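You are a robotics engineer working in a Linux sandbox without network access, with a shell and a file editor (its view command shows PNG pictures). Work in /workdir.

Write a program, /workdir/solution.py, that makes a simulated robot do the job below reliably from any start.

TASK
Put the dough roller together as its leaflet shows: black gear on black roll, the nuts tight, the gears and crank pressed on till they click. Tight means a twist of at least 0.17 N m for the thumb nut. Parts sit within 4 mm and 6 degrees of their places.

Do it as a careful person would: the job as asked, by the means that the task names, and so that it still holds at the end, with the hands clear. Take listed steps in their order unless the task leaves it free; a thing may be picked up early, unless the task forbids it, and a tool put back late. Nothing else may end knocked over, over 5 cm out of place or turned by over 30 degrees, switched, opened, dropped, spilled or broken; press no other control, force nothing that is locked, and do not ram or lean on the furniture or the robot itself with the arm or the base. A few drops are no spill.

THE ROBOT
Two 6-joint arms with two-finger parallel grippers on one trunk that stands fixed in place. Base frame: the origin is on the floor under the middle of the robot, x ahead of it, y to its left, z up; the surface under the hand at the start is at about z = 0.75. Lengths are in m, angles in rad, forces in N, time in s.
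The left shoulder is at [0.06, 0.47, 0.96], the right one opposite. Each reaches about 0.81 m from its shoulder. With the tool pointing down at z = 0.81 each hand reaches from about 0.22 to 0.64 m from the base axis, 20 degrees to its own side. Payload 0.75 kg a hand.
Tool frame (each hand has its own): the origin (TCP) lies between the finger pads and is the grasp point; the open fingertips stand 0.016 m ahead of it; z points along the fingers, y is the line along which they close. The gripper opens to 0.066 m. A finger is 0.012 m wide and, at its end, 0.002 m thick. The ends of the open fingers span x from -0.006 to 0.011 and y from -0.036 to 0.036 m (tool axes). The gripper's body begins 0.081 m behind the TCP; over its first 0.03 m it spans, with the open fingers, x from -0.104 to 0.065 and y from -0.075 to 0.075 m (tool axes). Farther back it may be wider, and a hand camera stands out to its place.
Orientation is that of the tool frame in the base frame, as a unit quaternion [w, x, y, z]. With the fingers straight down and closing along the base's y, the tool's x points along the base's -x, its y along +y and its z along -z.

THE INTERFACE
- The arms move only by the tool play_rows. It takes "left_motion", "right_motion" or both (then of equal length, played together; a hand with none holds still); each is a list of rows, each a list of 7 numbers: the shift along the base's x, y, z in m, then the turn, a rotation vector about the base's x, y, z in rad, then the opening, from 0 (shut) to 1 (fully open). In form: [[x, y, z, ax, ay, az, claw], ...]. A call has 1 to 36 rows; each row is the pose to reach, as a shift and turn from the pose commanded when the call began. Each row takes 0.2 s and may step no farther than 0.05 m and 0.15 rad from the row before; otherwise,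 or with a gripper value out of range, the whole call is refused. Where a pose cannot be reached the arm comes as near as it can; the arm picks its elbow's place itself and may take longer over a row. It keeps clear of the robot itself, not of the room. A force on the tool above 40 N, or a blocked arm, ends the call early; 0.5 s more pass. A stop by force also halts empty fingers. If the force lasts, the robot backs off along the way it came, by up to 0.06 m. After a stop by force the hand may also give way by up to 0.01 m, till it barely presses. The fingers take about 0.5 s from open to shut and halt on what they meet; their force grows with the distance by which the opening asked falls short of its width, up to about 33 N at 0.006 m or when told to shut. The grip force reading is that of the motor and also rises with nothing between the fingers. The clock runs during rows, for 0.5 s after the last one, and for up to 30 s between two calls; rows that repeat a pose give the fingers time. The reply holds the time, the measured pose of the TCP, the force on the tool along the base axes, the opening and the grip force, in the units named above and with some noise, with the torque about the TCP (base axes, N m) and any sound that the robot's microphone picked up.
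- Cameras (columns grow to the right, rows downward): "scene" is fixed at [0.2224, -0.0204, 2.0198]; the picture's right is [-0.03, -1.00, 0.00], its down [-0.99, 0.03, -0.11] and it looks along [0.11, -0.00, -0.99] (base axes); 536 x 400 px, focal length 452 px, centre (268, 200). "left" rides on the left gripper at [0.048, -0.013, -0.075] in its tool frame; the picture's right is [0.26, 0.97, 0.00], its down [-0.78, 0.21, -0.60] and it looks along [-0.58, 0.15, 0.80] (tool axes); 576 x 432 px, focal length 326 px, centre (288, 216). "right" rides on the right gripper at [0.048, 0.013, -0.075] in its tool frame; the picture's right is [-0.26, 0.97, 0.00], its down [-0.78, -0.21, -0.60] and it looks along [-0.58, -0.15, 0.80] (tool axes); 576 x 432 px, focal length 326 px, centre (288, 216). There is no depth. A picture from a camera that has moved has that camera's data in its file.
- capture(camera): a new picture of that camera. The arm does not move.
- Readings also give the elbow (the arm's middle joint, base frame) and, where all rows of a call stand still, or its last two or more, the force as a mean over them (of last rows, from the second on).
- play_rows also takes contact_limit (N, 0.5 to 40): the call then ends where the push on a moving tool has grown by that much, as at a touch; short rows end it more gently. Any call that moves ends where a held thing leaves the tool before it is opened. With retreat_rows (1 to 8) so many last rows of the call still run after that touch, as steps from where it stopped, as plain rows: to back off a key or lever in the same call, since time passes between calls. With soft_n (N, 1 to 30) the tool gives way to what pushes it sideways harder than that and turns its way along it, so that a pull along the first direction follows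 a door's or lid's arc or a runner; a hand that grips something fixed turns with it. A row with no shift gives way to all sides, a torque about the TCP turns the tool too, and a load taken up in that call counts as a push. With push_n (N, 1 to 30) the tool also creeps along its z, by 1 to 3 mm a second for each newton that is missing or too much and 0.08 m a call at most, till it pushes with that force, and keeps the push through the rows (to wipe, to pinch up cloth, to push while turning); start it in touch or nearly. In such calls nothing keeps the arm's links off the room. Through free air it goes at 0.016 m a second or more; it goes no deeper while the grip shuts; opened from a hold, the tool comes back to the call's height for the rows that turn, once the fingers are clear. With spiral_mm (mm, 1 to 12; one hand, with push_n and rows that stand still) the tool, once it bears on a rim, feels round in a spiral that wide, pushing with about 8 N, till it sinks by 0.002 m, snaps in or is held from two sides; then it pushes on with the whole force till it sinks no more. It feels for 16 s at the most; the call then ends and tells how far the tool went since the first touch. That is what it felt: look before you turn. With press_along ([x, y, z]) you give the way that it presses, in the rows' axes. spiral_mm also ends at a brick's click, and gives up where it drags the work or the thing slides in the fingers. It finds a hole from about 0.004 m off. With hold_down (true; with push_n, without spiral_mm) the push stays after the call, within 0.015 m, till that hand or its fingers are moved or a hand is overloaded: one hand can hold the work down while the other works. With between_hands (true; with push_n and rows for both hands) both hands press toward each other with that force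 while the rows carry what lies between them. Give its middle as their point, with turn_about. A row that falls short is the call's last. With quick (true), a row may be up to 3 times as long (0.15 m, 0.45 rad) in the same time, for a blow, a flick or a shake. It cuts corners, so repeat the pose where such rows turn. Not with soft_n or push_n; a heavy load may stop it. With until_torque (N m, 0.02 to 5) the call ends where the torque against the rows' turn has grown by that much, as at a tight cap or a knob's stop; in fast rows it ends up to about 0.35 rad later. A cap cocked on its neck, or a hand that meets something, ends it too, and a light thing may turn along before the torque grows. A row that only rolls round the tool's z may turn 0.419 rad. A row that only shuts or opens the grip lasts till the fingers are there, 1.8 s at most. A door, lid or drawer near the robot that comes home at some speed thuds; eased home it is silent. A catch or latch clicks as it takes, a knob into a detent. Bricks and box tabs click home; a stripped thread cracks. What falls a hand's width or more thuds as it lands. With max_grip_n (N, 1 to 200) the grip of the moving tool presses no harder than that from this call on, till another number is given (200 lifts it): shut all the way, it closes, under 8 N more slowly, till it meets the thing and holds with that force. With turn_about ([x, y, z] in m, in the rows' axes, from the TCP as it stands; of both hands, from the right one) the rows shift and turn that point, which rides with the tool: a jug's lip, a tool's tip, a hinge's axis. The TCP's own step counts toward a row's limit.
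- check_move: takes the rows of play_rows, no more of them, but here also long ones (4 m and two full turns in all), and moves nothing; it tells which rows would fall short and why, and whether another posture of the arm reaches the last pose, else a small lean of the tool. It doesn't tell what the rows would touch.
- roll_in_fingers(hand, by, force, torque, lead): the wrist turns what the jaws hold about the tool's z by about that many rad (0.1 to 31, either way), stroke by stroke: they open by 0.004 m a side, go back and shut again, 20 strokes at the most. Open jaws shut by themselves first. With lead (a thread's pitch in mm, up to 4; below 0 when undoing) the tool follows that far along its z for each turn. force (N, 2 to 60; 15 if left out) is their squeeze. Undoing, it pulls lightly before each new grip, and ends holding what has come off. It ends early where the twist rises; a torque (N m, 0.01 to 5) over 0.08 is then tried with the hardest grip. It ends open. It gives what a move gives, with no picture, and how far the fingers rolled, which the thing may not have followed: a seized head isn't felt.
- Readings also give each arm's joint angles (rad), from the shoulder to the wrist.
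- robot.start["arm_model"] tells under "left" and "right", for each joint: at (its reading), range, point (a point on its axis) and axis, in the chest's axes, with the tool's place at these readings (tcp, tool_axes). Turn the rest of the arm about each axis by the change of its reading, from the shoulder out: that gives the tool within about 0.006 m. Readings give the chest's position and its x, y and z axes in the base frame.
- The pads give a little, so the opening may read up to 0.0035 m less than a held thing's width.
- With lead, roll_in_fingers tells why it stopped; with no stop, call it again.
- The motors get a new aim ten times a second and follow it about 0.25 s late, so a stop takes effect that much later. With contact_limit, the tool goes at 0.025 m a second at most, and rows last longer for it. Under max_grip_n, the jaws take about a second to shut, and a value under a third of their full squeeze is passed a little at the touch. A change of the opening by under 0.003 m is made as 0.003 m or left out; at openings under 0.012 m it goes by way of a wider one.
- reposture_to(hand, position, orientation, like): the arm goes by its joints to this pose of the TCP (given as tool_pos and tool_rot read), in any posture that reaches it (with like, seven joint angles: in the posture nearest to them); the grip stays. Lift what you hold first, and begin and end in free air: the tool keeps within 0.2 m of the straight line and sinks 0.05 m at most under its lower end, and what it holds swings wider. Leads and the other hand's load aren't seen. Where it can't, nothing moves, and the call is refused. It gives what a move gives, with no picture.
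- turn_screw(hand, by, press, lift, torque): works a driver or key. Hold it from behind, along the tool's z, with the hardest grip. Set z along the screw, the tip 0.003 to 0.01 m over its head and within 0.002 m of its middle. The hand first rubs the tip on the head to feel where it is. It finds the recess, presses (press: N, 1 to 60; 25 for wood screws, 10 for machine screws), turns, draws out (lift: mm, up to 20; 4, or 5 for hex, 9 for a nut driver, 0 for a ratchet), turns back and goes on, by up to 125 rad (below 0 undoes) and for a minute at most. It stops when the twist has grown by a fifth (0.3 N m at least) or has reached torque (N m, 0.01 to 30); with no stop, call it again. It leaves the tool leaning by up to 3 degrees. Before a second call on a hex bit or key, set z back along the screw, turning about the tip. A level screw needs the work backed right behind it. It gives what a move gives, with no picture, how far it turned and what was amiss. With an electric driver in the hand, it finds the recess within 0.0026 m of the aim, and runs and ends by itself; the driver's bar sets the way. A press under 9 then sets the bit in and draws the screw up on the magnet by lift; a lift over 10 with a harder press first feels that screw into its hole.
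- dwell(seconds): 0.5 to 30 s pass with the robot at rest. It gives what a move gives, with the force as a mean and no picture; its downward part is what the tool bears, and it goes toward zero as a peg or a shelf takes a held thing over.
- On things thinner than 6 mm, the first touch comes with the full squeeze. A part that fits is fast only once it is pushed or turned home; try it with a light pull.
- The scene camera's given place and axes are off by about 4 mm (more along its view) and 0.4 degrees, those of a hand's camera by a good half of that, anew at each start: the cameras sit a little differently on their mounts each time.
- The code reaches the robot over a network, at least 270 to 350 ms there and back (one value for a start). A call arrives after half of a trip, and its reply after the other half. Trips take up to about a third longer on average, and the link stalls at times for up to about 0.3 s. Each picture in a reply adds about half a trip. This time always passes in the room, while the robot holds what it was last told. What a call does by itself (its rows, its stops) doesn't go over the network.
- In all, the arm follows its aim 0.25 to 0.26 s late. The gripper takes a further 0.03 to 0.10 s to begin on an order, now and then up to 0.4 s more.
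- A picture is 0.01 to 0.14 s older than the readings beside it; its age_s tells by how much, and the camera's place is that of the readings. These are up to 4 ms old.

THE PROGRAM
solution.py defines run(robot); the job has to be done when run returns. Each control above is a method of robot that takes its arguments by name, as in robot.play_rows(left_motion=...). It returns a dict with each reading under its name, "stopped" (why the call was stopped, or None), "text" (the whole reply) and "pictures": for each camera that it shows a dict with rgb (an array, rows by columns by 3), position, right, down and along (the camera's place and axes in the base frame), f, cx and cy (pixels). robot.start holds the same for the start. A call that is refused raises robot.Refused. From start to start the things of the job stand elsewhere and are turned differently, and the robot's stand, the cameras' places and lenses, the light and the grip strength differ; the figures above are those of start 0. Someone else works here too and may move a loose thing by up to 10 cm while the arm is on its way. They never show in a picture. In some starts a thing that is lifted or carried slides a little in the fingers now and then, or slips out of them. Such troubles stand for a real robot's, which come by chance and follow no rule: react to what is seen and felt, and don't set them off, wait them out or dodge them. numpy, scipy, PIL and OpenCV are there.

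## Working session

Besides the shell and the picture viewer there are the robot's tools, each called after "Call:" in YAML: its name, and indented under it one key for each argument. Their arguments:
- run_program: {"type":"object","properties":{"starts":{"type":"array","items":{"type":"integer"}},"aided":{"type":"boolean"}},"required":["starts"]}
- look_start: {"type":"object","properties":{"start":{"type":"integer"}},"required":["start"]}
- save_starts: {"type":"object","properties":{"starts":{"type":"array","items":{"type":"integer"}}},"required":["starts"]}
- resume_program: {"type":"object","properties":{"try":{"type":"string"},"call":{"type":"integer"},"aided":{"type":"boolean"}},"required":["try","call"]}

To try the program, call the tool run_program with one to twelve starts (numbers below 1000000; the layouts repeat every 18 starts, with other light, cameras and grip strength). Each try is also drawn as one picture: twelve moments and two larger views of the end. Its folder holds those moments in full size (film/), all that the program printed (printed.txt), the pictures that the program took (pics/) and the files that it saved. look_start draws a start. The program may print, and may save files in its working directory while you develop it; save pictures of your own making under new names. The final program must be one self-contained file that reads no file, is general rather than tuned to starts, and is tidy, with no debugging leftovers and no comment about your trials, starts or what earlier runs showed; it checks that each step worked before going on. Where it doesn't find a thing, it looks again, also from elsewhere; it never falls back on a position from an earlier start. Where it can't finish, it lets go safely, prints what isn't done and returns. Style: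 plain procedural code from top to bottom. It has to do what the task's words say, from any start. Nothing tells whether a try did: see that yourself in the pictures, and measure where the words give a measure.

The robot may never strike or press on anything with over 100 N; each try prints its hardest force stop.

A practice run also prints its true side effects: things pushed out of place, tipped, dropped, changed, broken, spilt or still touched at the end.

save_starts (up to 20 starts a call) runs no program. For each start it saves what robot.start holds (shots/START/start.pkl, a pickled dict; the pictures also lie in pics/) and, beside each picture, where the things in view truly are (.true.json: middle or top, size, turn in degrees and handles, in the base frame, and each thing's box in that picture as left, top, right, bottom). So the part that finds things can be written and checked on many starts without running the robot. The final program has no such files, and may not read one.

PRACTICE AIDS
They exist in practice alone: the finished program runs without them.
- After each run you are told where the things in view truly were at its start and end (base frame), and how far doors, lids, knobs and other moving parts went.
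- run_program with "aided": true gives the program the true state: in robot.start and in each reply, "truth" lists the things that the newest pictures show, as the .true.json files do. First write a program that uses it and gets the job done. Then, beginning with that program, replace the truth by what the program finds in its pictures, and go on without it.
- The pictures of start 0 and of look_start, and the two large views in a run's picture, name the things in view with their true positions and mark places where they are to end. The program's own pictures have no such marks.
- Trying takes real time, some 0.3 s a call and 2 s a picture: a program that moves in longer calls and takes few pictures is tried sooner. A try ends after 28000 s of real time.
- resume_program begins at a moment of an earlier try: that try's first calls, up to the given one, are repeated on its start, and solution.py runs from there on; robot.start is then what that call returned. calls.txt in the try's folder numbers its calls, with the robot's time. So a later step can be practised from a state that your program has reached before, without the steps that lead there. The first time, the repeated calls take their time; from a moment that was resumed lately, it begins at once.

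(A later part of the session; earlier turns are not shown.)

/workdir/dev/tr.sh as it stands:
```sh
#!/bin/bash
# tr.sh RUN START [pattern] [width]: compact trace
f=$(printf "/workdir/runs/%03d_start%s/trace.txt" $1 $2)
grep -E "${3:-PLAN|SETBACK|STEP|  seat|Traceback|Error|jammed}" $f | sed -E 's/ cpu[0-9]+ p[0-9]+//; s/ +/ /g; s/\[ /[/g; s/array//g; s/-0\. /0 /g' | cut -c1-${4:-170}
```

Call:
run_program:
  starts: [45,48,63,66,38,43,47,41,54,40,42,44]
  aided: true

```text
start 45: the program ran to its end; ended at 3467 s after 1567 calls; force stops 0; side effects: none; picture: runs/032_start45/film.png
truly, at the start (base frame, m): roller frame middle [0.504, -0.018, 0.807], turned -95.0 degrees; flour catcher middle [0.681, -0.084, 0.759], turned 106.0 degrees; finger guard middle [0.671, 0.073, 0.752], turned 37.0 degrees; feed chute middle [0.691, 0.279, 0.769], turned -121.0 degrees; bearing block middle [0.366, -0.484, 0.771], turned -37.0 degrees; clamp bar middle [0.371, -0.324, 0.768], turned -4.0 degrees; bearing block middle [0.36, -0.144, 0.763], turned 147.0 degrees; clamp bar middle [0.425, -0.4, 0.768], turned -90.0 degrees; drive roll middle [0.387, 0.31, 0.779], turned 172.0 degrees; idler roll middle [0.45, 0.316, 0.779], turned 172.0 degrees; gear cover middle [0.571, -0.525, 0.814], turned -163.0 degrees; thumb nut middle [0.475, -0.294, 0.766], turned -80.0 degrees; thumb nut middle [0.757, -0.427, 0.758], turned 11.0 degrees; thumb nut middle [0.419, -0.334, 0.766], turned 20.0 degrees; thumb nut middle [0.674, -0.378, 0.761], turned -29.0 degrees; white roll gear middle [0.495, -0.46, 0.775], turned 180.0 degrees
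truly, at the end (base frame, m): roller frame middle [0.403, 0.0, 0.807], turned -89.0 degrees; flour catcher middle [0.401, -0.002, 0.771], turned 91.0 degrees; finger guard middle [0.493, -0.327, 0.76], turned 151.0 degrees; feed chute middle [0.452, 0.001, 0.853], turned -89.0 degrees; bearing block middle [0.403, 0.07, 0.829], turned -89.0 degrees; clamp bar middle [0.405, -0.069, 0.852], turned 91.0 degrees; bearing block middle [0.405, -0.069, 0.829], turned -89.0 degrees; clamp bar middle [0.403, 0.071, 0.852], turned -90.0 degrees; drive roll middle [0.388, -0.023, 0.834], turned 1.0 degrees; idler roll middle [0.419, -0.009, 0.834], turned 1.0 degrees; gear cover middle [0.405, -0.098, 0.818], turned -89.0 degrees; thumb nut middle [0.36, -0.07, 0.858], turned -103.0 degrees; thumb nut middle [0.359, 0.07, 0.858], turned -38.0 degrees; thumb nut middle [0.448, -0.069, 0.858], turned 59.0 degrees; thumb nut middle [0.447, 0.071, 0.858], turned -25.0 degrees; hand crank middle [0.391, -0.141, 0.808], turned 1.0 degrees
not done ['guard'] 3467

start 48: the program ran to its end; ended at 3165 s after 1432 calls; force stops 0; side effects: none; picture: runs/032_start48/film.png
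truly, at the start (base frame, m): roller frame middle [0.548, 0.035, 0.807], turned -85.0 degrees; flour catcher middle [0.631, -0.186, 0.767], turned -58.0 degrees; finger guard middle [0.73, 0.306, 0.752], turned 88.0 degrees; feed chute middle [0.706, 0.173, 0.769], turned 60.0 degrees; bearing block middle [0.4, -0.057, 0.763], turned 22.0 degrees; clamp bar middle [0.41, -0.244, 0.768], turned -166.0 degrees; bearing block middle [0.442, -0.523, 0.767], turned -153.0 degrees; clamp bar middle [0.483, -0.345, 0.768], turned -90.0 degrees; drive roll middle [0.411, 0.321, 0.779], turned 178.0 degrees; idler roll middle [0.473, 0.333, 0.779], turned 178.0 degrees; gear cover middle [0.801, -0.405, 0.806], turned 131.0 degrees; thumb nut middle [0.603, -0.577, 0.758], turned -108.0 degrees; thumb nut middle [0.443, -0.435, 0.766], turned -88.0 degrees; thumb nut middle [0.621, -0.494, 0.766], turned -18.0 degrees; thumb nut middle [0.682, -0.392, 0.766], turned -180.0 degrees; white roll gear middle [0.553, -0.405, 0.775], turned 180.0 degrees
truly, at the end (base frame, m): roller frame middle [0.412, 0.004, 0.807], turned -89.0 degrees; flour catcher middle [0.414, 0.002, 0.771], turned -89.0 degrees; finger guard middle [0.553, 0.127, 0.752], turned 120.0 degrees; feed chute middle [0.462, 0.004, 0.853], turned -89.0 degrees; bearing block middle [0.415, -0.066, 0.829], turned 91.0 degrees; clamp bar middle [0.411, 0.073, 0.852], turned 92.0 degrees; bearing block middle [0.41, 0.074, 0.829], turned -88.0 degrees; clamp bar middle [0.415, -0.066, 0.852], turned 91.0 degrees; drive roll middle [0.398, -0.02, 0.834], turned 2.0 degrees; idler roll middle [0.429, -0.006, 0.834], turned 2.0 degrees; gear cover middle [0.415, -0.095, 0.818], turned -89.0 degrees; thumb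 nut middle [0.455, 0.075, 0.858], turned -13.0 degrees; thumb nut middle [0.37, -0.067, 0.858], turned 82.0 degrees; thumb nut middle [0.458, -0.065, 0.858], turned -1.0 degrees; thumb nut middle [0.367, 0.072, 0.858], turned 56.0 degrees; white roll gear middle [0.4, -0.092, 0.834], turned -178.0 degrees
not done ['guard'] 3165

start 63: the program ran to its end; ended at 3697 s after 1709 calls; force stops 0; side effects: none; picture: runs/032_start63/film.png
truly, at the start (base frame, m): roller frame middle [0.504, -0.018, 0.807], turned -95.0 degrees; flour catcher middle [0.681, -0.084, 0.759], turned 106.0 degrees; finger guard middle [0.671, 0.073, 0.752], turned 37.0 degrees; feed chute middle [0.691, 0.279, 0.769], turned -121.0 degrees; bearing block middle [0.366, -0.484, 0.771], turned -37.0 degrees; clamp bar middle [0.371, -0.324, 0.768], turned -4.0 degrees; bearing block middle [0.36, -0.144, 0.763], turned 147.0 degrees; clamp bar middle [0.425, -0.4, 0.768], turned -90.0 degrees; drive roll middle [0.387, 0.31, 0.779], turned 172.0 degrees; idler roll middle [0.45, 0.316, 0.779], turned 172.0 degrees; gear cover middle [0.571, -0.525, 0.814], turned -163.0 degrees; thumb nut middle [0.475, -0.294, 0.766], turned -80.0 degrees; thumb nut middle [0.757, -0.427, 0.758], turned 11.0 degrees; thumb nut middle [0.419, -0.334, 0.766], turned 20.0 degrees; thumb nut middle [0.674, -0.378, 0.761], turned -29.0 degrees; white roll gear middle [0.495, -0.46, 0.775], turned 180.0 degrees
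truly, at the end (base frame, m): roller frame middle [0.402, 0.014, 0.807], turned -90.0 degrees; flour catcher middle [0.4, 0.012, 0.771], turned 90.0 degrees; finger guard middle [0.368, 0.015, 0.837], turned -90.0 degrees; feed chute middle [0.451, 0.013, 0.853], turned -90.0 degrees; bearing block middle [0.402, 0.084, 0.829], turned -90.0 degrees; clamp bar middle [0.402, -0.055, 0.852], turned -90.0 degrees; bearing block middle [0.402, -0.055, 0.829], turned -90.0 degrees; clamp bar middle [0.403, 0.085, 0.852], turned -90.0 degrees; drive roll middle [0.386, -0.009, 0.834], turned 0.0 degrees; idler roll middle [0.417, 0.003, 0.834], turned 0.0 degrees; gear cover middle [0.401, -0.084, 0.818], turned -90.0 degrees; thumb nut middle [0.445, -0.056, 0.858], turned -13.0 degrees; thumb nut middle [0.358, 0.084, 0.858], turned -37.0 degrees; thumb nut middle [0.357, -0.056, 0.858], turned -10.0 degrees; thumb nut middle [0.446, 0.084, 0.858], turned 158.0 degrees; hand crank middle [0.389, -0.127, 0.808], turned 0.0 degrees
not done [] 3697

start 66: the program ran to its end; ended at 3564 s after 1540 calls; force stops 0; side effects: none; picture: runs/032_start66/film.png
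truly, at the start (base frame, m): roller frame middle [0.548, 0.035, 0.807], turned -85.0 degrees; flour catcher middle [0.631, -0.186, 0.767], turned -58.0 degrees; finger guard middle [0.73, 0.306, 0.752], turned 88.0 degrees; feed chute middle [0.706, 0.173, 0.769], turned 60.0 degrees; bearing block middle [0.4, -0.057, 0.763], turned 22.0 degrees; clamp bar middle [0.41, -0.244, 0.768], turned -166.0 degrees; bearing block middle [0.442, -0.523, 0.767], turned -153.0 degrees; clamp bar middle [0.483, -0.345, 0.768], turned -90.0 degrees; drive roll middle [0.411, 0.321, 0.779], turned 178.0 degrees; idler roll middle [0.473, 0.333, 0.779], turned 178.0 degrees; gear cover middle [0.801, -0.405, 0.806], turned 131.0 degrees; thumb nut middle [0.603, -0.577, 0.758], turned -108.0 degrees; thumb nut middle [0.443, -0.435, 0.766], turned -88.0 degrees; thumb nut middle [0.621, -0.494, 0.766], turned -18.0 degrees; thumb nut middle [0.682, -0.392, 0.766], turned -180.0 degrees; white roll gear middle [0.553, -0.405, 0.775], turned 180.0 degrees
truly, at the end (base frame, m): roller frame middle [0.411, 0.003, 0.807], turned -88.0 degrees; flour catcher middle [0.413, 0.004, 0.771], turned -89.0 degrees; finger guard middle [0.748, 0.267, 0.752], turned 122.0 degrees; feed chute middle [0.46, 0.004, 0.853], turned -88.0 degrees; bearing block middle [0.414, -0.066, 0.829], turned 92.0 degrees; clamp bar middle [0.41, 0.074, 0.852], turned 92.0 degrees; bearing block middle [0.409, 0.073, 0.829], turned -88.0 degrees; clamp bar middle [0.413, -0.067, 0.852], turned 92.0 degrees; drive roll middle [0.396, -0.021, 0.834], turned 2.0 degrees; idler roll middle [0.427, -0.006, 0.834], turned 2.0 degrees; gear cover middle [0.414, -0.095, 0.818], turned -88.0 degrees; thumb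 nut middle [0.365, 0.072, 0.858], turned -47.0 degrees; thumb nut middle [0.369, -0.068, 0.858], turned -109.0 degrees; thumb nut middle [0.457, -0.065, 0.858], turned 113.0 degrees; thumb nut middle [0.453, 0.075, 0.858], turned 1.0 degrees; white roll gear middle [0.399, -0.093, 0.834], turned -178.0 degrees
not done ['guard'] 3564

start 38: the program ran to its end; ended at 3184 s after 1539 calls; force stops 1, the hardest at 40 N; side effects: none; picture: runs/032_start38/film.png
truly, at the start (base frame, m): roller frame middle [0.462, 0.05, 0.807], turned -88.0 degrees; flour catcher middle [0.623, -0.127, 0.764], turned -14.0 degrees; finger guard middle [0.671, 0.253, 0.752], turned -99.0 degrees; feed chute middle [0.563, 0.331, 0.803], turned -87.0 degrees; bearing block middle [0.303, -0.22, 0.771], turned -153.0 degrees; clamp bar middle [0.399, -0.25, 0.768], turned -73.0 degrees; bearing block middle [0.304, -0.066, 0.763], turned -55.0 degrees; clamp bar middle [0.373, -0.356, 0.768], turned -90.0 degrees; drive roll middle [0.315, 0.316, 0.779], turned -176.0 degrees; idler roll middle [0.376, 0.334, 0.779], turned -176.0 degrees; gear cover middle [0.293, -0.457, 0.814], turned 155.0 degrees; thumb nut middle [0.466, -0.372, 0.766], turned 117.0 degrees; thumb nut middle [0.403, -0.546, 0.758], turned -1.0 degrees; thumb nut middle [0.663, -0.441, 0.758], turned -162.0 degrees; thumb nut middle [0.407, -0.133, 0.758], turned -23.0 degrees; white roll gear middle [0.444, -0.415, 0.775], turned -180.0 degrees
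truly, at the end (base frame, m): roller frame middle [0.397, 0.01, 0.807], turned -91.0 degrees; flour catcher middle [0.399, 0.01, 0.771], turned -91.0 degrees; finger guard middle [0.364, 0.009, 0.838], turned -91.0 degrees; feed chute middle [0.447, 0.009, 0.853], turned -91.0 degrees; bearing block middle [0.398, 0.08, 0.829], turned -91.0 degrees; clamp bar middle [0.399, 0.08, 0.852], turned -91.0 degrees; bearing block middle [0.396, -0.06, 0.829], turned -91.0 degrees; clamp bar middle [0.397, -0.06, 0.852], turned -91.0 degrees; drive roll middle [0.38, -0.014, 0.834], turned -1.0 degrees; idler roll middle [0.412, 0.0, 0.834], turned -1.0 degrees; gear cover middle [0.396, -0.089, 0.818], turned -91.0 degrees; thumb nut middle [0.354, 0.08, 0.858], turned -77.0 degrees; thumb nut middle [0.44, -0.061, 0.858], turned -17.0 degrees; thumb nut middle [0.442, 0.079, 0.858], turned 142.0 degrees; thumb nut middle [0.352, -0.06, 0.858], turned 2.0 degrees; hand crank middle [0.381, -0.132, 0.808], turned -1.0 degrees
not done [] 3183

start 43: the program ran to its end; ended at 3121 s after 1395 calls; force stops 0; side effects: none; picture: runs/032_start43/film.png
truly, at the start (base frame, m): roller frame middle [0.464, 0.044, 0.807], turned -96.0 degrees; flour catcher middle [0.57, -0.196, 0.767], turned -178.0 degrees; finger guard middle [0.705, 0.325, 0.752], turned -100.0 degrees; feed chute middle [0.633, 0.162, 0.765], turned 124.0 degrees; bearing block middle [0.29, -0.178, 0.771], turned -128.0 degrees; clamp bar middle [0.424, -0.53, 0.764], turned -120.0 degrees; bearing block middle [0.724, -0.287, 0.763], turned 4.0 degrees; clamp bar middle [0.375, -0.35, 0.768], turned -90.0 degrees; drive roll middle [0.315, 0.334, 0.779], turned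 -178.0 degrees; idler roll middle [0.377, 0.35, 0.779], turned -178.0 degrees; gear cover middle [0.44, -0.181, 0.814], turned -10.0 degrees; thumb nut middle [0.431, -0.286, 0.766], turned 91.0 degrees; thumb nut middle [0.564, -0.446, 0.766], turned -22.0 degrees; thumb nut middle [0.533, -0.599, 0.758], turned 147.0 degrees; thumb nut middle [0.368, -0.282, 0.766], turned -73.0 degrees; white roll gear middle [0.445, -0.41, 0.775], turned -180.0 degrees
truly, at the end (base frame, m): roller frame middle [0.401, 0.001, 0.807], turned -91.0 degrees; flour catcher middle [0.401, -0.001, 0.771], turned 89.0 degrees; finger guard middle [0.368, 0.001, 0.837], turned -91.0 degrees; feed chute middle [0.45, -0.001, 0.853], turned -91.0 degrees; bearing block middle [0.4, -0.069, 0.829], turned -91.0 degrees; clamp bar middle [0.402, 0.071, 0.852], turned 89.0 degrees; bearing block middle [0.402, 0.071, 0.829], turned -91.0 degrees; clamp bar middle [0.4, -0.07, 0.852], turned 89.0 degrees; drive roll middle [0.384, -0.023, 0.834], turned -1.0 degrees; idler roll middle [0.416, -0.01, 0.834], turned -1.0 degrees; gear cover middle [0.399, -0.098, 0.818], turned -91.0 degrees; thumb nut middle [0.359, 0.071, 0.858], turned 33.0 degrees; thumb nut middle [0.356, -0.069, 0.858], turned 79.0 degrees; thumb nut middle [0.446, 0.07, 0.858], turned -34.0 degrees; thumb nut middle [0.444, -0.07, 0.858], turned 175.0 degrees; white roll gear middle [0.383, -0.095, 0.834], turned -1.0 degrees
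not done [] 3121

start 47: the program ran to its end; ended at 3070 s after 1474 calls; force stops 0; side effects: none; picture: runs/032_start47/film.png
truly, at the start (base frame, m): roller frame middle [0.447, 0.042, 0.807], turned -89.0 degrees; flour catcher middle [0.577, -0.543, 0.763], turned -96.0 degrees; finger guard middle [0.651, 0.074, 0.752], turned -62.0 degrees; feed chute middle [0.612, 0.388, 0.775], turned -171.0 degrees; bearing block middle [0.295, 0.095, 0.763], turned 104.0 degrees; clamp bar middle [0.616, -0.194, 0.768], turned -110.0 degrees; bearing block middle [0.311, -0.104, 0.763], turned 81.0 degrees; clamp bar middle [0.375, -0.35, 0.768], turned -90.0 degrees; drive roll middle [0.303, 0.334, 0.779], turned 178.0 degrees; idler roll middle [0.366, 0.346, 0.779], turned 178.0 degrees; gear cover middle [0.738, -0.296, 0.806], turned 7.0 degrees; thumb nut middle [0.496, -0.193, 0.766], turned -74.0 degrees; thumb nut middle [0.46, -0.53, 0.758], turned 62.0 degrees; thumb nut middle [0.572, -0.26, 0.766], turned 81.0 degrees; thumb nut middle [0.401, -0.296, 0.766], turned 28.0 degrees; white roll gear middle [0.445, -0.41, 0.775], turned 180.0 degrees
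truly, at the end (base frame, m): roller frame middle [0.397, 0.018, 0.807], turned -92.0 degrees; flour catcher middle [0.397, 0.017, 0.771], turned -92.0 degrees; finger guard middle [0.364, 0.019, 0.838], turned -92.0 degrees; feed chute middle [0.446, 0.015, 0.853], turned -92.0 degrees; bearing block middle [0.4, 0.088, 0.829], turned 88.0 degrees; clamp bar middle [0.4, 0.089, 0.852], turned -92.0 degrees; bearing block middle [0.394, -0.052, 0.829], turned 88.0 degrees; clamp bar middle [0.395, -0.051, 0.852], turned 88.0 degrees; drive roll middle [0.38, -0.005, 0.834], turned -2.0 degrees; idler roll middle [0.412, 0.007, 0.834], turned -2.0 degrees; gear cover middle [0.393, -0.08, 0.818], turned -93.0 degrees; thumb nut middle [0.438, -0.054, 0.858], turned -72.0 degrees; thumb nut middle [0.35, -0.05, 0.858], turned -20.0 degrees; thumb nut middle [0.356, 0.09, 0.858], turned -40.0 degrees; thumb nut middle [0.444, 0.086, 0.858], turned 53.0 degrees; white roll gear middle [0.377, -0.077, 0.834], turned 178.0 degrees
not done [] 3070

start 41: the program ran to its end; ended at 2880 s after 1403 calls; force stops 0; side effects: none; picture: runs/032_start41/film.png
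truly, at the start (base frame, m): roller frame middle [0.522, -0.029, 0.807], turned -84.0 degrees; flour catcher middle [0.722, -0.234, 0.764], turned -175.0 degrees; finger guard middle [0.602, 0.377, 0.756], turned -3.0 degrees; feed chute middle [0.67, 0.274, 0.769], turned -60.0 degrees; bearing block middle [0.36, 0.015, 0.763], turned -136.0 degrees; clamp bar middle [0.322, -0.565, 0.76], turned -6.0 degrees; bearing block middle [0.565, -0.516, 0.771], turned 176.0 degrees; clamp bar middle [0.452, -0.371, 0.768], turned -91.0 degrees; drive roll middle [0.368, 0.274, 0.779], turned -179.0 degrees; idler roll middle [0.43, 0.289, 0.779], turned -179.0 degrees; gear cover middle [0.491, -0.609, 0.806], turned 89.0 degrees; thumb nut middle [0.432, -0.326, 0.766], turned 14.0 degrees; thumb nut middle [0.356, -0.275, 0.762], turned -123.0 degrees; thumb nut middle [0.565, -0.448, 0.766], turned -154.0 degrees; thumb nut middle [0.416, -0.566, 0.758], turned 39.0 degrees; white roll gear middle [0.521, -0.432, 0.775], turned 179.0 degrees
truly, at the end (base frame, m): roller frame middle [0.407, -0.007, 0.807], turned -89.0 degrees; flour catcher middle [0.409, -0.009, 0.771], turned 91.0 degrees; finger guard middle [0.374, -0.008, 0.838], turned -89.0 degrees; feed chute middle [0.456, -0.007, 0.853], turned -90.0 degrees; bearing block middle [0.406, 0.063, 0.829], turned -89.0 degrees; clamp bar middle [0.407, 0.063, 0.852], turned 90.0 degrees; bearing block middle [0.408, -0.077, 0.829], turned 91.0 degrees; clamp bar middle [0.409, -0.077, 0.852], turned -89.0 degrees; drive roll middle [0.392, -0.031, 0.834], turned 1.0 degrees; idler roll middle [0.423, -0.017, 0.834], turned 1.0 degrees; gear cover middle [0.409, -0.105, 0.818], turned -89.0 degrees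; thumb nut middle [0.452, -0.077, 0.858], turned -46.0 degrees; thumb nut middle [0.362, 0.063, 0.858], turned -66.0 degrees; thumb nut middle [0.364, -0.077, 0.858], turned -145.0 degrees; thumb nut middle [0.45, 0.063, 0.858], turned -136.0 degrees; hand crank middle [0.394, -0.149, 0.808], turned 5.0 degrees
not done ['nut'] 2880

start 54: the program ran to its end; ended at 6821 s after 2396 calls; force stops 0; side effects: none; picture: runs/032_start54/film.png
truly, at the start (base frame, m): roller frame middle [0.452, 0.04, 0.807], turned -89.0 degrees; flour catcher middle [0.514, -0.195, 0.767], turned 61.0 degrees; finger guard middle [0.631, 0.026, 0.752], turned 146.0 degrees; feed chute middle [0.594, 0.238, 0.778], turned 112.0 degrees; bearing block middle [0.306, 0.051, 0.763], turned 67.0 degrees; clamp bar middle [0.325, -0.482, 0.768], turned 82.0 degrees; bearing block middle [0.375, -0.245, 0.771], turned -90.0 degrees; clamp bar middle [0.375, -0.35, 0.768], turned -90.0 degrees; drive roll middle [0.327, 0.353, 0.779], turned 175.0 degrees; idler roll middle [0.39, 0.361, 0.779], turned 175.0 degrees; gear cover middle [0.592, -0.579, 0.766], turned -127.0 degrees; thumb nut middle [0.664, -0.347, 0.758], turned -6.0 degrees; thumb nut middle [0.303, -0.224, 0.766], turned -46.0 degrees; thumb nut middle [0.307, -0.123, 0.758], turned 148.0 degrees; thumb nut middle [0.587, -0.4, 0.766], turned 174.0 degrees; white roll gear middle [0.445, -0.41, 0.775], turned -180.0 degrees
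truly, at the end (base frame, m): roller frame middle [0.403, 0.004, 0.807], turned -91.0 degrees; flour catcher middle [0.406, 0.006, 0.771], turned 89.0 degrees; finger guard middle [0.631, 0.026, 0.752], turned 146.0 degrees; feed chute middle [0.594, 0.238, 0.778], turned 112.0 degrees; bearing block middle [0.405, 0.074, 0.829], turned -91.0 degrees; clamp bar middle [0.405, 0.075, 0.852], turned -91.0 degrees; bearing block middle [0.402, -0.066, 0.829], turned -91.0 degrees; clamp bar middle [0.403, -0.065, 0.852], turned 89.0 degrees; drive roll middle [0.388, -0.024, 0.834], turned -1.0 degrees; idler roll middle [0.419, -0.008, 0.834], turned -1.0 degrees; gear cover middle [0.592, -0.579, 0.766], turned -127.0 degrees; thumb nut middle [0.664, -0.347, 0.758], turned -6.0 degrees; thumb nut middle [0.303, -0.224, 0.766], turned -46.0 degrees; thumb nut middle [0.587, -0.4, 0.766], turned 174.0 degrees; white roll gear middle [0.445, -0.41, 0.775], turned -165.0 degrees; black roll gear middle [0.445, -0.47, 0.775], turned -165.0 degrees
not done ['nut', 'nut', 'nut', 'nut', 'black gear', 'white gear', 'cover', 'crank', 'guard', 'chute'] 6821

start 40: the program ran to its end; ended at 3491 s after 1603 calls; force stops 0; side effects: none; picture: runs/032_start40/film.png
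truly, at the start (base frame, m): roller frame middle [0.467, -0.006, 0.807], turned -85.0 degrees; flour catcher middle [0.518, -0.23, 0.767], turned -166.0 degrees; finger guard middle [0.31, -0.059, 0.752], turned 117.0 degrees; feed chute middle [0.607, 0.282, 0.774], turned 127.0 degrees; bearing block middle [0.35, -0.205, 0.77], turned -16.0 degrees; clamp bar middle [0.309, -0.516, 0.768], turned -108.0 degrees; bearing block middle [0.734, -0.387, 0.763], turned 29.0 degrees; clamp bar middle [0.375, -0.4, 0.768], turned -90.0 degrees; drive roll middle [0.303, 0.274, 0.779], turned -180.0 degrees; idler roll middle [0.365, 0.289, 0.779], turned -180.0 degrees; gear cover middle [0.685, -0.594, 0.806], turned -176.0 degrees; thumb nut middle [0.516, -0.458, 0.766], turned -58.0 degrees; thumb nut middle [0.393, -0.609, 0.758], turned 147.0 degrees; thumb nut middle [0.293, -0.257, 0.766], turned -89.0 degrees; thumb nut middle [0.28, -0.645, 0.758], turned -167.0 degrees; white roll gear middle [0.445, -0.46, 0.775], turned 180.0 degrees
truly, at the end (base frame, m): roller frame middle [0.404, 0.001, 0.807], turned -91.0 degrees; flour catcher middle [0.406, -0.001, 0.771], turned -91.0 degrees; finger guard middle [0.37, 0.002, 0.838], turned -91.0 degrees; feed chute middle [0.453, 0.001, 0.853], turned -91.0 degrees; bearing block middle [0.403, -0.069, 0.829], turned -91.0 degrees; clamp bar middle [0.406, 0.07, 0.852], turned 89.0 degrees; bearing block middle [0.405, 0.071, 0.829], turned 89.0 degrees; clamp bar middle [0.404, -0.068, 0.852], turned 89.0 degrees; drive roll middle [0.388, -0.022, 0.834], turned -1.0 degrees; idler roll middle [0.42, -0.009, 0.834], turned -1.0 degrees; gear cover middle [0.402, -0.097, 0.818], turned -91.0 degrees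; thumb nut middle [0.447, -0.07, 0.858], turned -114.0 degrees; thumb nut middle [0.359, -0.068, 0.858], turned 57.0 degrees; thumb nut middle [0.361, 0.072, 0.858], turned 99.0 degrees; thumb nut middle [0.449, 0.07, 0.858], turned -46.0 degrees; white roll gear middle [0.444, -0.372, 0.77], turned 140.0 degrees
not done ['nut', 'white gear'] 3491

start 42: the program ran to its end; ended at 2988 s after 1411 calls; force stops 0; side effects: none; picture: runs/032_start42/film.png
truly, at the start (base frame, m): roller frame middle [0.51, 0.052, 0.807], turned -89.0 degrees; flour catcher middle [0.564, -0.214, 0.767], turned -11.0 degrees; finger guard middle [0.508, 0.416, 0.772], turned 155.0 degrees; feed chute middle [0.724, 0.278, 0.765], turned -178.0 degrees; bearing block middle [0.359, -0.096, 0.763], turned 68.0 degrees; clamp bar middle [0.6, -0.577, 0.76], turned -48.0 degrees; bearing block middle [0.342, -0.26, 0.771], turned 123.0 degrees; clamp bar middle [0.425, -0.35, 0.768], turned -90.0 degrees; drive roll middle [0.377, 0.331, 0.779], turned -176.0 degrees; idler roll middle [0.438, 0.349, 0.779], turned -176.0 degrees; gear cover middle [0.569, -0.453, 0.814], turned -5.0 degrees; thumb nut middle [0.53, -0.337, 0.766], turned -137.0 degrees; thumb nut middle [0.379, -0.575, 0.758], turned 39.0 degrees; thumb nut middle [0.409, -0.162, 0.766], turned 140.0 degrees; thumb nut middle [0.358, -0.42, 0.766], turned -98.0 degrees; white roll gear middle [0.495, -0.41, 0.775], turned -180.0 degrees
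truly, at the end (base frame, m): roller frame middle [0.403, 0.013, 0.807], turned -91.0 degrees; flour catcher middle [0.405, 0.013, 0.771], turned -91.0 degrees; finger guard middle [0.37, 0.014, 0.838], turned -91.0 degrees; feed chute middle [0.452, 0.013, 0.853], turned -91.0 degrees; bearing block middle [0.402, -0.056, 0.829], turned 89.0 degrees; clamp bar middle [0.403, 0.083, 0.852], turned 90.0 degrees; bearing block middle [0.404, 0.084, 0.829], turned -90.0 degrees; clamp bar middle [0.403, -0.056, 0.852], turned 89.0 degrees; drive roll middle [0.387, -0.01, 0.834], turned -1.0 degrees; idler roll middle [0.419, 0.003, 0.834], turned 0.0 degrees; gear cover middle [0.403, -0.085, 0.818], turned -91.0 degrees; thumb nut middle [0.446, -0.057, 0.858], turned 159.0 degrees; thumb nut middle [0.448, 0.083, 0.858], turned 84.0 degrees; thumb nut middle [0.358, -0.056, 0.858], turned 38.0 degrees; thumb nut middle [0.36, 0.084, 0.858], turned 71.0 degrees; hand crank middle [0.387, -0.128, 0.808], turned 0.0 degrees
not done [] 2987

start 44: the program ran to its end; ended at 2747 s after 1309 calls; force stops 0; side effects: none; picture: runs/032_start44/film.png
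truly, at the start (base frame, m): roller frame middle [0.458, 0.047, 0.807], turned -90.0 degrees; flour catcher middle [0.608, -0.197, 0.767], turned 73.0 degrees; finger guard middle [0.494, 0.331, 0.788], turned -86.0 degrees; feed chute middle [0.581, 0.172, 0.769], turned 107.0 degrees; bearing block middle [0.679, -0.317, 0.763], turned 41.0 degrees; clamp bar middle [0.252, -0.258, 0.758], turned 172.0 degrees; bearing block middle [0.33, 0.008, 0.763], turned -171.0 degrees; clamp bar middle [0.375, -0.35, 0.768], turned -90.0 degrees; drive roll middle [0.321, 0.319, 0.779], turned -176.0 degrees; idler roll middle [0.382, 0.337, 0.779], turned -176.0 degrees; gear cover middle [0.717, -0.415, 0.806], turned -101.0 degrees; thumb nut middle [0.591, -0.533, 0.758], turned -52.0 degrees; thumb nut middle [0.392, -0.292, 0.766], turned 111.0 degrees; thumb nut middle [0.446, -0.222, 0.766], turned -157.0 degrees; thumb nut middle [0.302, -0.538, 0.758], turned -98.0 degrees; white roll gear middle [0.445, -0.41, 0.775], turned 180.0 degrees
truly, at the end (base frame, m): roller frame middle [0.399, 0.011, 0.807], turned -90.0 degrees; flour catcher middle [0.401, 0.009, 0.771], turned 90.0 degrees; finger guard middle [0.365, 0.01, 0.838], turned -90.0 degrees; feed chute middle [0.448, 0.01, 0.853], turned -90.0 degrees; bearing block middle [0.398, 0.081, 0.829], turned 90.0 degrees; clamp bar middle [0.4, 0.081, 0.852], turned -90.0 degrees; bearing block middle [0.398, -0.059, 0.829], turned -90.0 degrees; clamp bar middle [0.399, -0.058, 0.852], turned 90.0 degrees; drive roll middle [0.382, -0.013, 0.834], turned 0.0 degrees; idler roll middle [0.414, 0.001, 0.834], turned 0.0 degrees; gear cover middle [0.398, -0.088, 0.818], turned -90.0 degrees; thumb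 nut middle [0.355, 0.081, 0.858], turned -39.0 degrees; thumb nut middle [0.354, -0.059, 0.858], turned 42.0 degrees; thumb nut middle [0.442, -0.059, 0.858], turned -160.0 degrees; thumb nut middle [0.443, 0.081, 0.858], turned 21.0 degrees; white roll gear middle [0.382, -0.085, 0.834], turned 0.0 degrees
not done [] 2747
```

```bash
cd /workdir; for s in 45 48; do echo == $s; dev/tr.sh 32 $s 'PLAN guard|PUSH|SETBACK|inspect guard|STEP (guard|crank)|search guard|strokes' 170 | awk '/STEP crank/{f=1} f' | head -70; done
```

```text
== 45
[1247 2599s] STEP crank done
[1252 2614s] inspect guard 0.78 at [674. 70. 752.] up [0.01 -0.9 0.43] err [3. -3. -0.] tilt 64
[1252 2614s] PLAN guard inf
[1252 2614s] strokes 136 inf 45 -0.5
[1252 2614s] PUSH guard left [-20.85 31.07 0. 0. 0 -25.5 ] [0.45 -0.59 -0.67] [-28.66 -10.13 38.17]
[1268 2662s] inspect guard 0.81 at [650. 106. 752.] up [0.01 -0.9 0.43] err [3. -3. -0.] tilt 64
[1268 2662s] PLAN guard inf
[1268 2662s] strokes 303 5.3 65 -1.1
[1268 2662s] strokes 303 6.1 65 -1.1
[1268 2662s] strokes 303 6.5 65 -1.1
[1268 2662s] strokes 303 6.7 65 -1.1
[1268 2662s] strokes 303 7.3 65 -1.1
[1268 2662s] strokes 303 7.4 65 -1.1
[1268 2662s] strokes 303 7.9 65 -1.1
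[1268 2662s] strokes 303 8.7 65 -1.1
[1268 2662s] PUSH guard left drag [-26.91 -59.2 0. 0. 0. 0. ] [0.42 -0.31 -0.86] [-36.1 -11.89 19.29]
[1280 2713s] inspect guard 0.24 at [602. 96. 784.] up [-0.01 -0.03 -1. ] err [-46. -23. 32.] tilt 64
[1289 2736s] search guard 0.86 at [651. 116. 749.] up [0.01 -0.9 0.43] err [3. -3. -3.] tilt 64
[1293 2745s] inspect guard 0.78 at [650. 116. 753.] up [0 -0.9 0.43] err [2. -3. 1.] tilt 64
[1293 2745s] PLAN guard inf
[1293 2745s] strokes 281 4.8 102 -1.8
[1293 2745s] strokes 281 5.1 102 -1.8
[1293 2745s] strokes 281 5.5 102 -1.8
[1293 2745s] strokes 281 5.5 102 -1.8
[1293 2745s] strokes 281 5.7 102 -1.8
[1293 2745s] strokes 281 5.9 102 -1.8
[1293 2745s] strokes 281 6.9 102 -1.8
[1293 2745s] strokes 281 7.3 102 -1.8
[1293 2745s] strokes 281 7.3 102 -1.8
[1293 2745s] strokes 281 7.4 102 -1.8
[1293 2745s] strokes 281 7.4 102 -1.8
[1293 2745s] strokes 281 7.4 102 -1.8
[1293 2745s] strokes 281 8.0 102 -1.8
[1293 2745s] strokes 281 8.4 102 -1.8
[1293 2745s] PUSH guard left drag [-43.54 -91.78 0. 0. 0. 0. ] [0.75 -0.25 -0.62] [36.21 -13.54 44.02]
[1308 2802s] inspect guard 0.13 at [608. 66. 784.] up [0.17 0.04 0.98] err [-41. -56. 32.] tilt 64
[1317 2822s] search guard 0.8 at [652. 119. 750.] up [0.01 -0.91 0.42] err [3. -3. -2.] tilt 64
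[1321 2832s] inspect guard 0.82 at [652. 119. 751.] up [0.01 -0.9 0.43] err [3. -3. -1.] tilt 64
[1321 2832s] PLAN guard inf
[1321 2832s] strokes 269 4.9 83 -1.3
[1321 2832s] strokes 269 5.1 83 -1.3
[1321 2832s] strokes 269 5.3 83 -1.3
[1321 2832s] strokes 269 5.4 83 -1.3
[1321 2832s] strokes 269 5.5 83 -1.3
[1321 2832s] strokes 269 6.4 83 -1.3
[1321 2832s] strokes 269 6.4 83 -1.3
[1321 2832s] strokes 269 6.8 83 -1.3
[1321 2832s] PUSH guard left drag [-83.44 -8.02 0. 0. 0. 0. ] [0.32 -0.3 -0.9 ] [3.75 -11.72 58.29]
[1332 2875s] inspect guard 0.2 at [576. 104. 785.] up [0.15 -0.33 0.93] err [-57. -2. 33.] tilt 64
[1341 2900s] search guard 0.85 at [636. 104. 750.] up [0.01 -0.9 0.43] err [3. -2. -2.] tilt 64
[1345 2910s] inspect guard 0.85 at [635. 103. 752.] up [0.01 -0.9 0.43] err [2. -3. -0.] tilt 64
[1345 2910s] PLAN guard inf
[1345 2910s] strokes 452 6.4 105 -1.9
[1345 2910s] strokes 452 7.2 105 -1.9
[1345 2910s] strokes 452 7.4 105 -1.9
[1345 2910s] strokes 452 7.8 105 -1.9
[1345 2910s] strokes 452 7.8 105 -1.9
[1345 2910s] strokes 452 8.1 105 -1.9
[1345 2910s] PUSH guard left drag [-72.74 -75.5 0. 0. 0. 0. ] [0.55 -0.45 -0.7 ] [46.42 -13.7 12.63]
[1358 2964s] inspect guard 0.11 at [563. 71. 785.] up [-0.12 -0.33 -0.93] err [-68. -41. 33.] tilt 64
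[1367 2985s] search guard 0.85 at [635. 110. 749.] up [0.02 -0.91 0.42] err [4. -2. -3.] tilt 64
[1371 2994s] inspect guard 0.84 at [633. 109. 752.] up [-0.01 -0.9 0.43] err [2. -3. -0.] tilt 64
[1371 2994s] PLAN guard inf
[1371 2994s] strokes 481 4.8 97 -1.7
[1371 2994s] strokes 481 5.0 97 -1.7
[1371 2994s] strokes 481 5.1 97 -1.7
[1371 2994s] strokes 481 5.2 97 -1.7
[1371 2994s] strokes 481 5.3 97 -1.7
[1371 2994s] strokes 481 5.4 97 -1.7
[1371 2994s] strokes 481 5.5 97 -1.7
== 48
[1209 2540s] STEP crank done
[1214 2554s] inspect guard 0.72 at [729. 306. 751.] up [0 -0.9 0.43] err [-1. 0 -1.] tilt 64
[1214 2554s] PLAN guard inf
[1214 2554s] strokes 249 inf 45 -0.5
[1214 2554s] PUSH guard left [22.68 7.19 0. 0. 0 25.39] [0.61 -0.07 -0.79] [-31.92 5.02 65.4 ]
[1227 2602s] inspect guard 0.77 at [754. 300. 752.] up [-0.01 -0.9 0.43] err [-1. -2. -0.] tilt 64
[1227 2602s] PLAN guard inf
[1227 2602s] strokes 92 inf 0 0.4
[1227 2602s] PUSH guard left drag [-10.78 17.47 0. 0. 0. 0. ] [0.63 -0.25 -0.73] [-18.75 -13.7 30.89]
[1242 2649s] inspect guard 0.78 at [732. 296. 751.] up [-0.01 -0.9 0.43] err [0 -1. -1.] tilt 64
[1242 2649s] PLAN guard inf
[1242 2649s] strokes 211 inf 92 -1.6
[1242 2649s] PUSH guard left drag [12.91 96.91 0. 0. 0. 0. ] [0.6 0.23 -0.77] [21.02 -13.54 57.09]
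[1256 2700s] inspect guard 0.79 at [737. 361. 751.] up [-0.01 -0.9 0.44] err [-1. -1. -1.] tilt 64
[1256 2700s] PLAN guard inf
[1256 2700s] strokes 367 inf 79 -1.4
[1256 2700s] PUSH guard left drag [-4.87 78.83 0. 0. 0. 0. ] [0.42 -0.07 -0.91] [5.59 -11.89 56.69]
[1270 2752s] inspect guard 0.77 at [735. 437. 752.] up [-0.01 -0.9 0.43] err [0 -1. -0.] tilt 64
[1270 2752s] PLAN guard inf
[1270 2752s] strokes 413 inf 47 -0.7
[1270 2752s] PUSH guard left [1.58 48.78 0. 0 0. 7.39] [0.61 -0.03 -0.8 ] [-72.71 1.59 21.64]
[1284 2798s] inspect guard 0.63 at [723. 460. 754.] up [0.01 -0.91 0.43] err [-3. -2. 2.] tilt 64
[1284 2798s] PLAN guard inf
[1284 2798s] strokes 425 2.6 24 -0.2
[1284 2798s] strokes 425 inf 24 -0.2
[1284 2798s] PUSH guard left [11.17 19.48 0. 0 0 15.44] [0.6 0.01 -0.8 ] [-48.94 8.8 65.43]
[1295 2841s] inspect guard 0.74 at [739. 469. 752.] up [0 -0.91 0.42] err [-1. -1. -0.] tilt 64
[1295 2841s] PLAN guard inf
[1295 2841s] strokes 366 2.6 59 -0.7
[1295 2841s] strokes 366 2.8 59 -0.7
[1295 2841s] strokes 366 2.8 59 -0.7
[1295 2841s] strokes 366 2.8 59 -0.7
[1295 2841s] strokes 366 2.9 59 -0.7
[1295 2841s] PUSH guard left [-53.1 20.56 0. 0 0. 34.52] [0.45 0.1 -0.89] [42.56 -9.49 20.32]
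[1310 2892s] inspect guard 0.59 at [715. 460. 751.] up [-0.03 -0.9 0.43] err [-3. 2. -1.] tilt 64
[1312 2898s] inspect guard 0.74 at [718. 458. 750.] up [-0.01 -0.9 0.43] err [0. 0 -2.] tilt 64
[1312 2898s] PLAN guard inf
[1312 2898s] strokes 395 2.3 39 -0.3
[1312 2898s] strokes 395 2.4 39 -0.3
[1312 2898s] strokes 395 2.9 39 -0.3
[1312 2898s] strokes 395 3.1 39 -0.3
[1312 2898s] strokes 395 3.2 39 -0.3
[1312 2898s] PUSH guard left [-3.03 34.08 0. 0 0 17.69] [0.58 -0.24 -0.78] [-60.47 15.75 62.41]
[1325 2940s] inspect guard 0.79 at [724. 484. 752.] up [0 -0.9 0.43] err [-1. -1. -0.] tilt 64
[1325 2940s] PLAN guard 28.7 left [49.3 18.3 54. ] [0.31 -0.63 -0.72] [0.62 -0.33 -0.72] None
[1349 2987s] inspect guard 0.8 at [733. 467. 751.] up [-0.01 -0.9 0.43] err [-1. -1. -1.] tilt 64
[1349 2987s] PLAN guard 18.8 left [20. 7.35 27.65] [0.26 -0.22 -0.94] [-0.06 -0.33 -0.94] None
```

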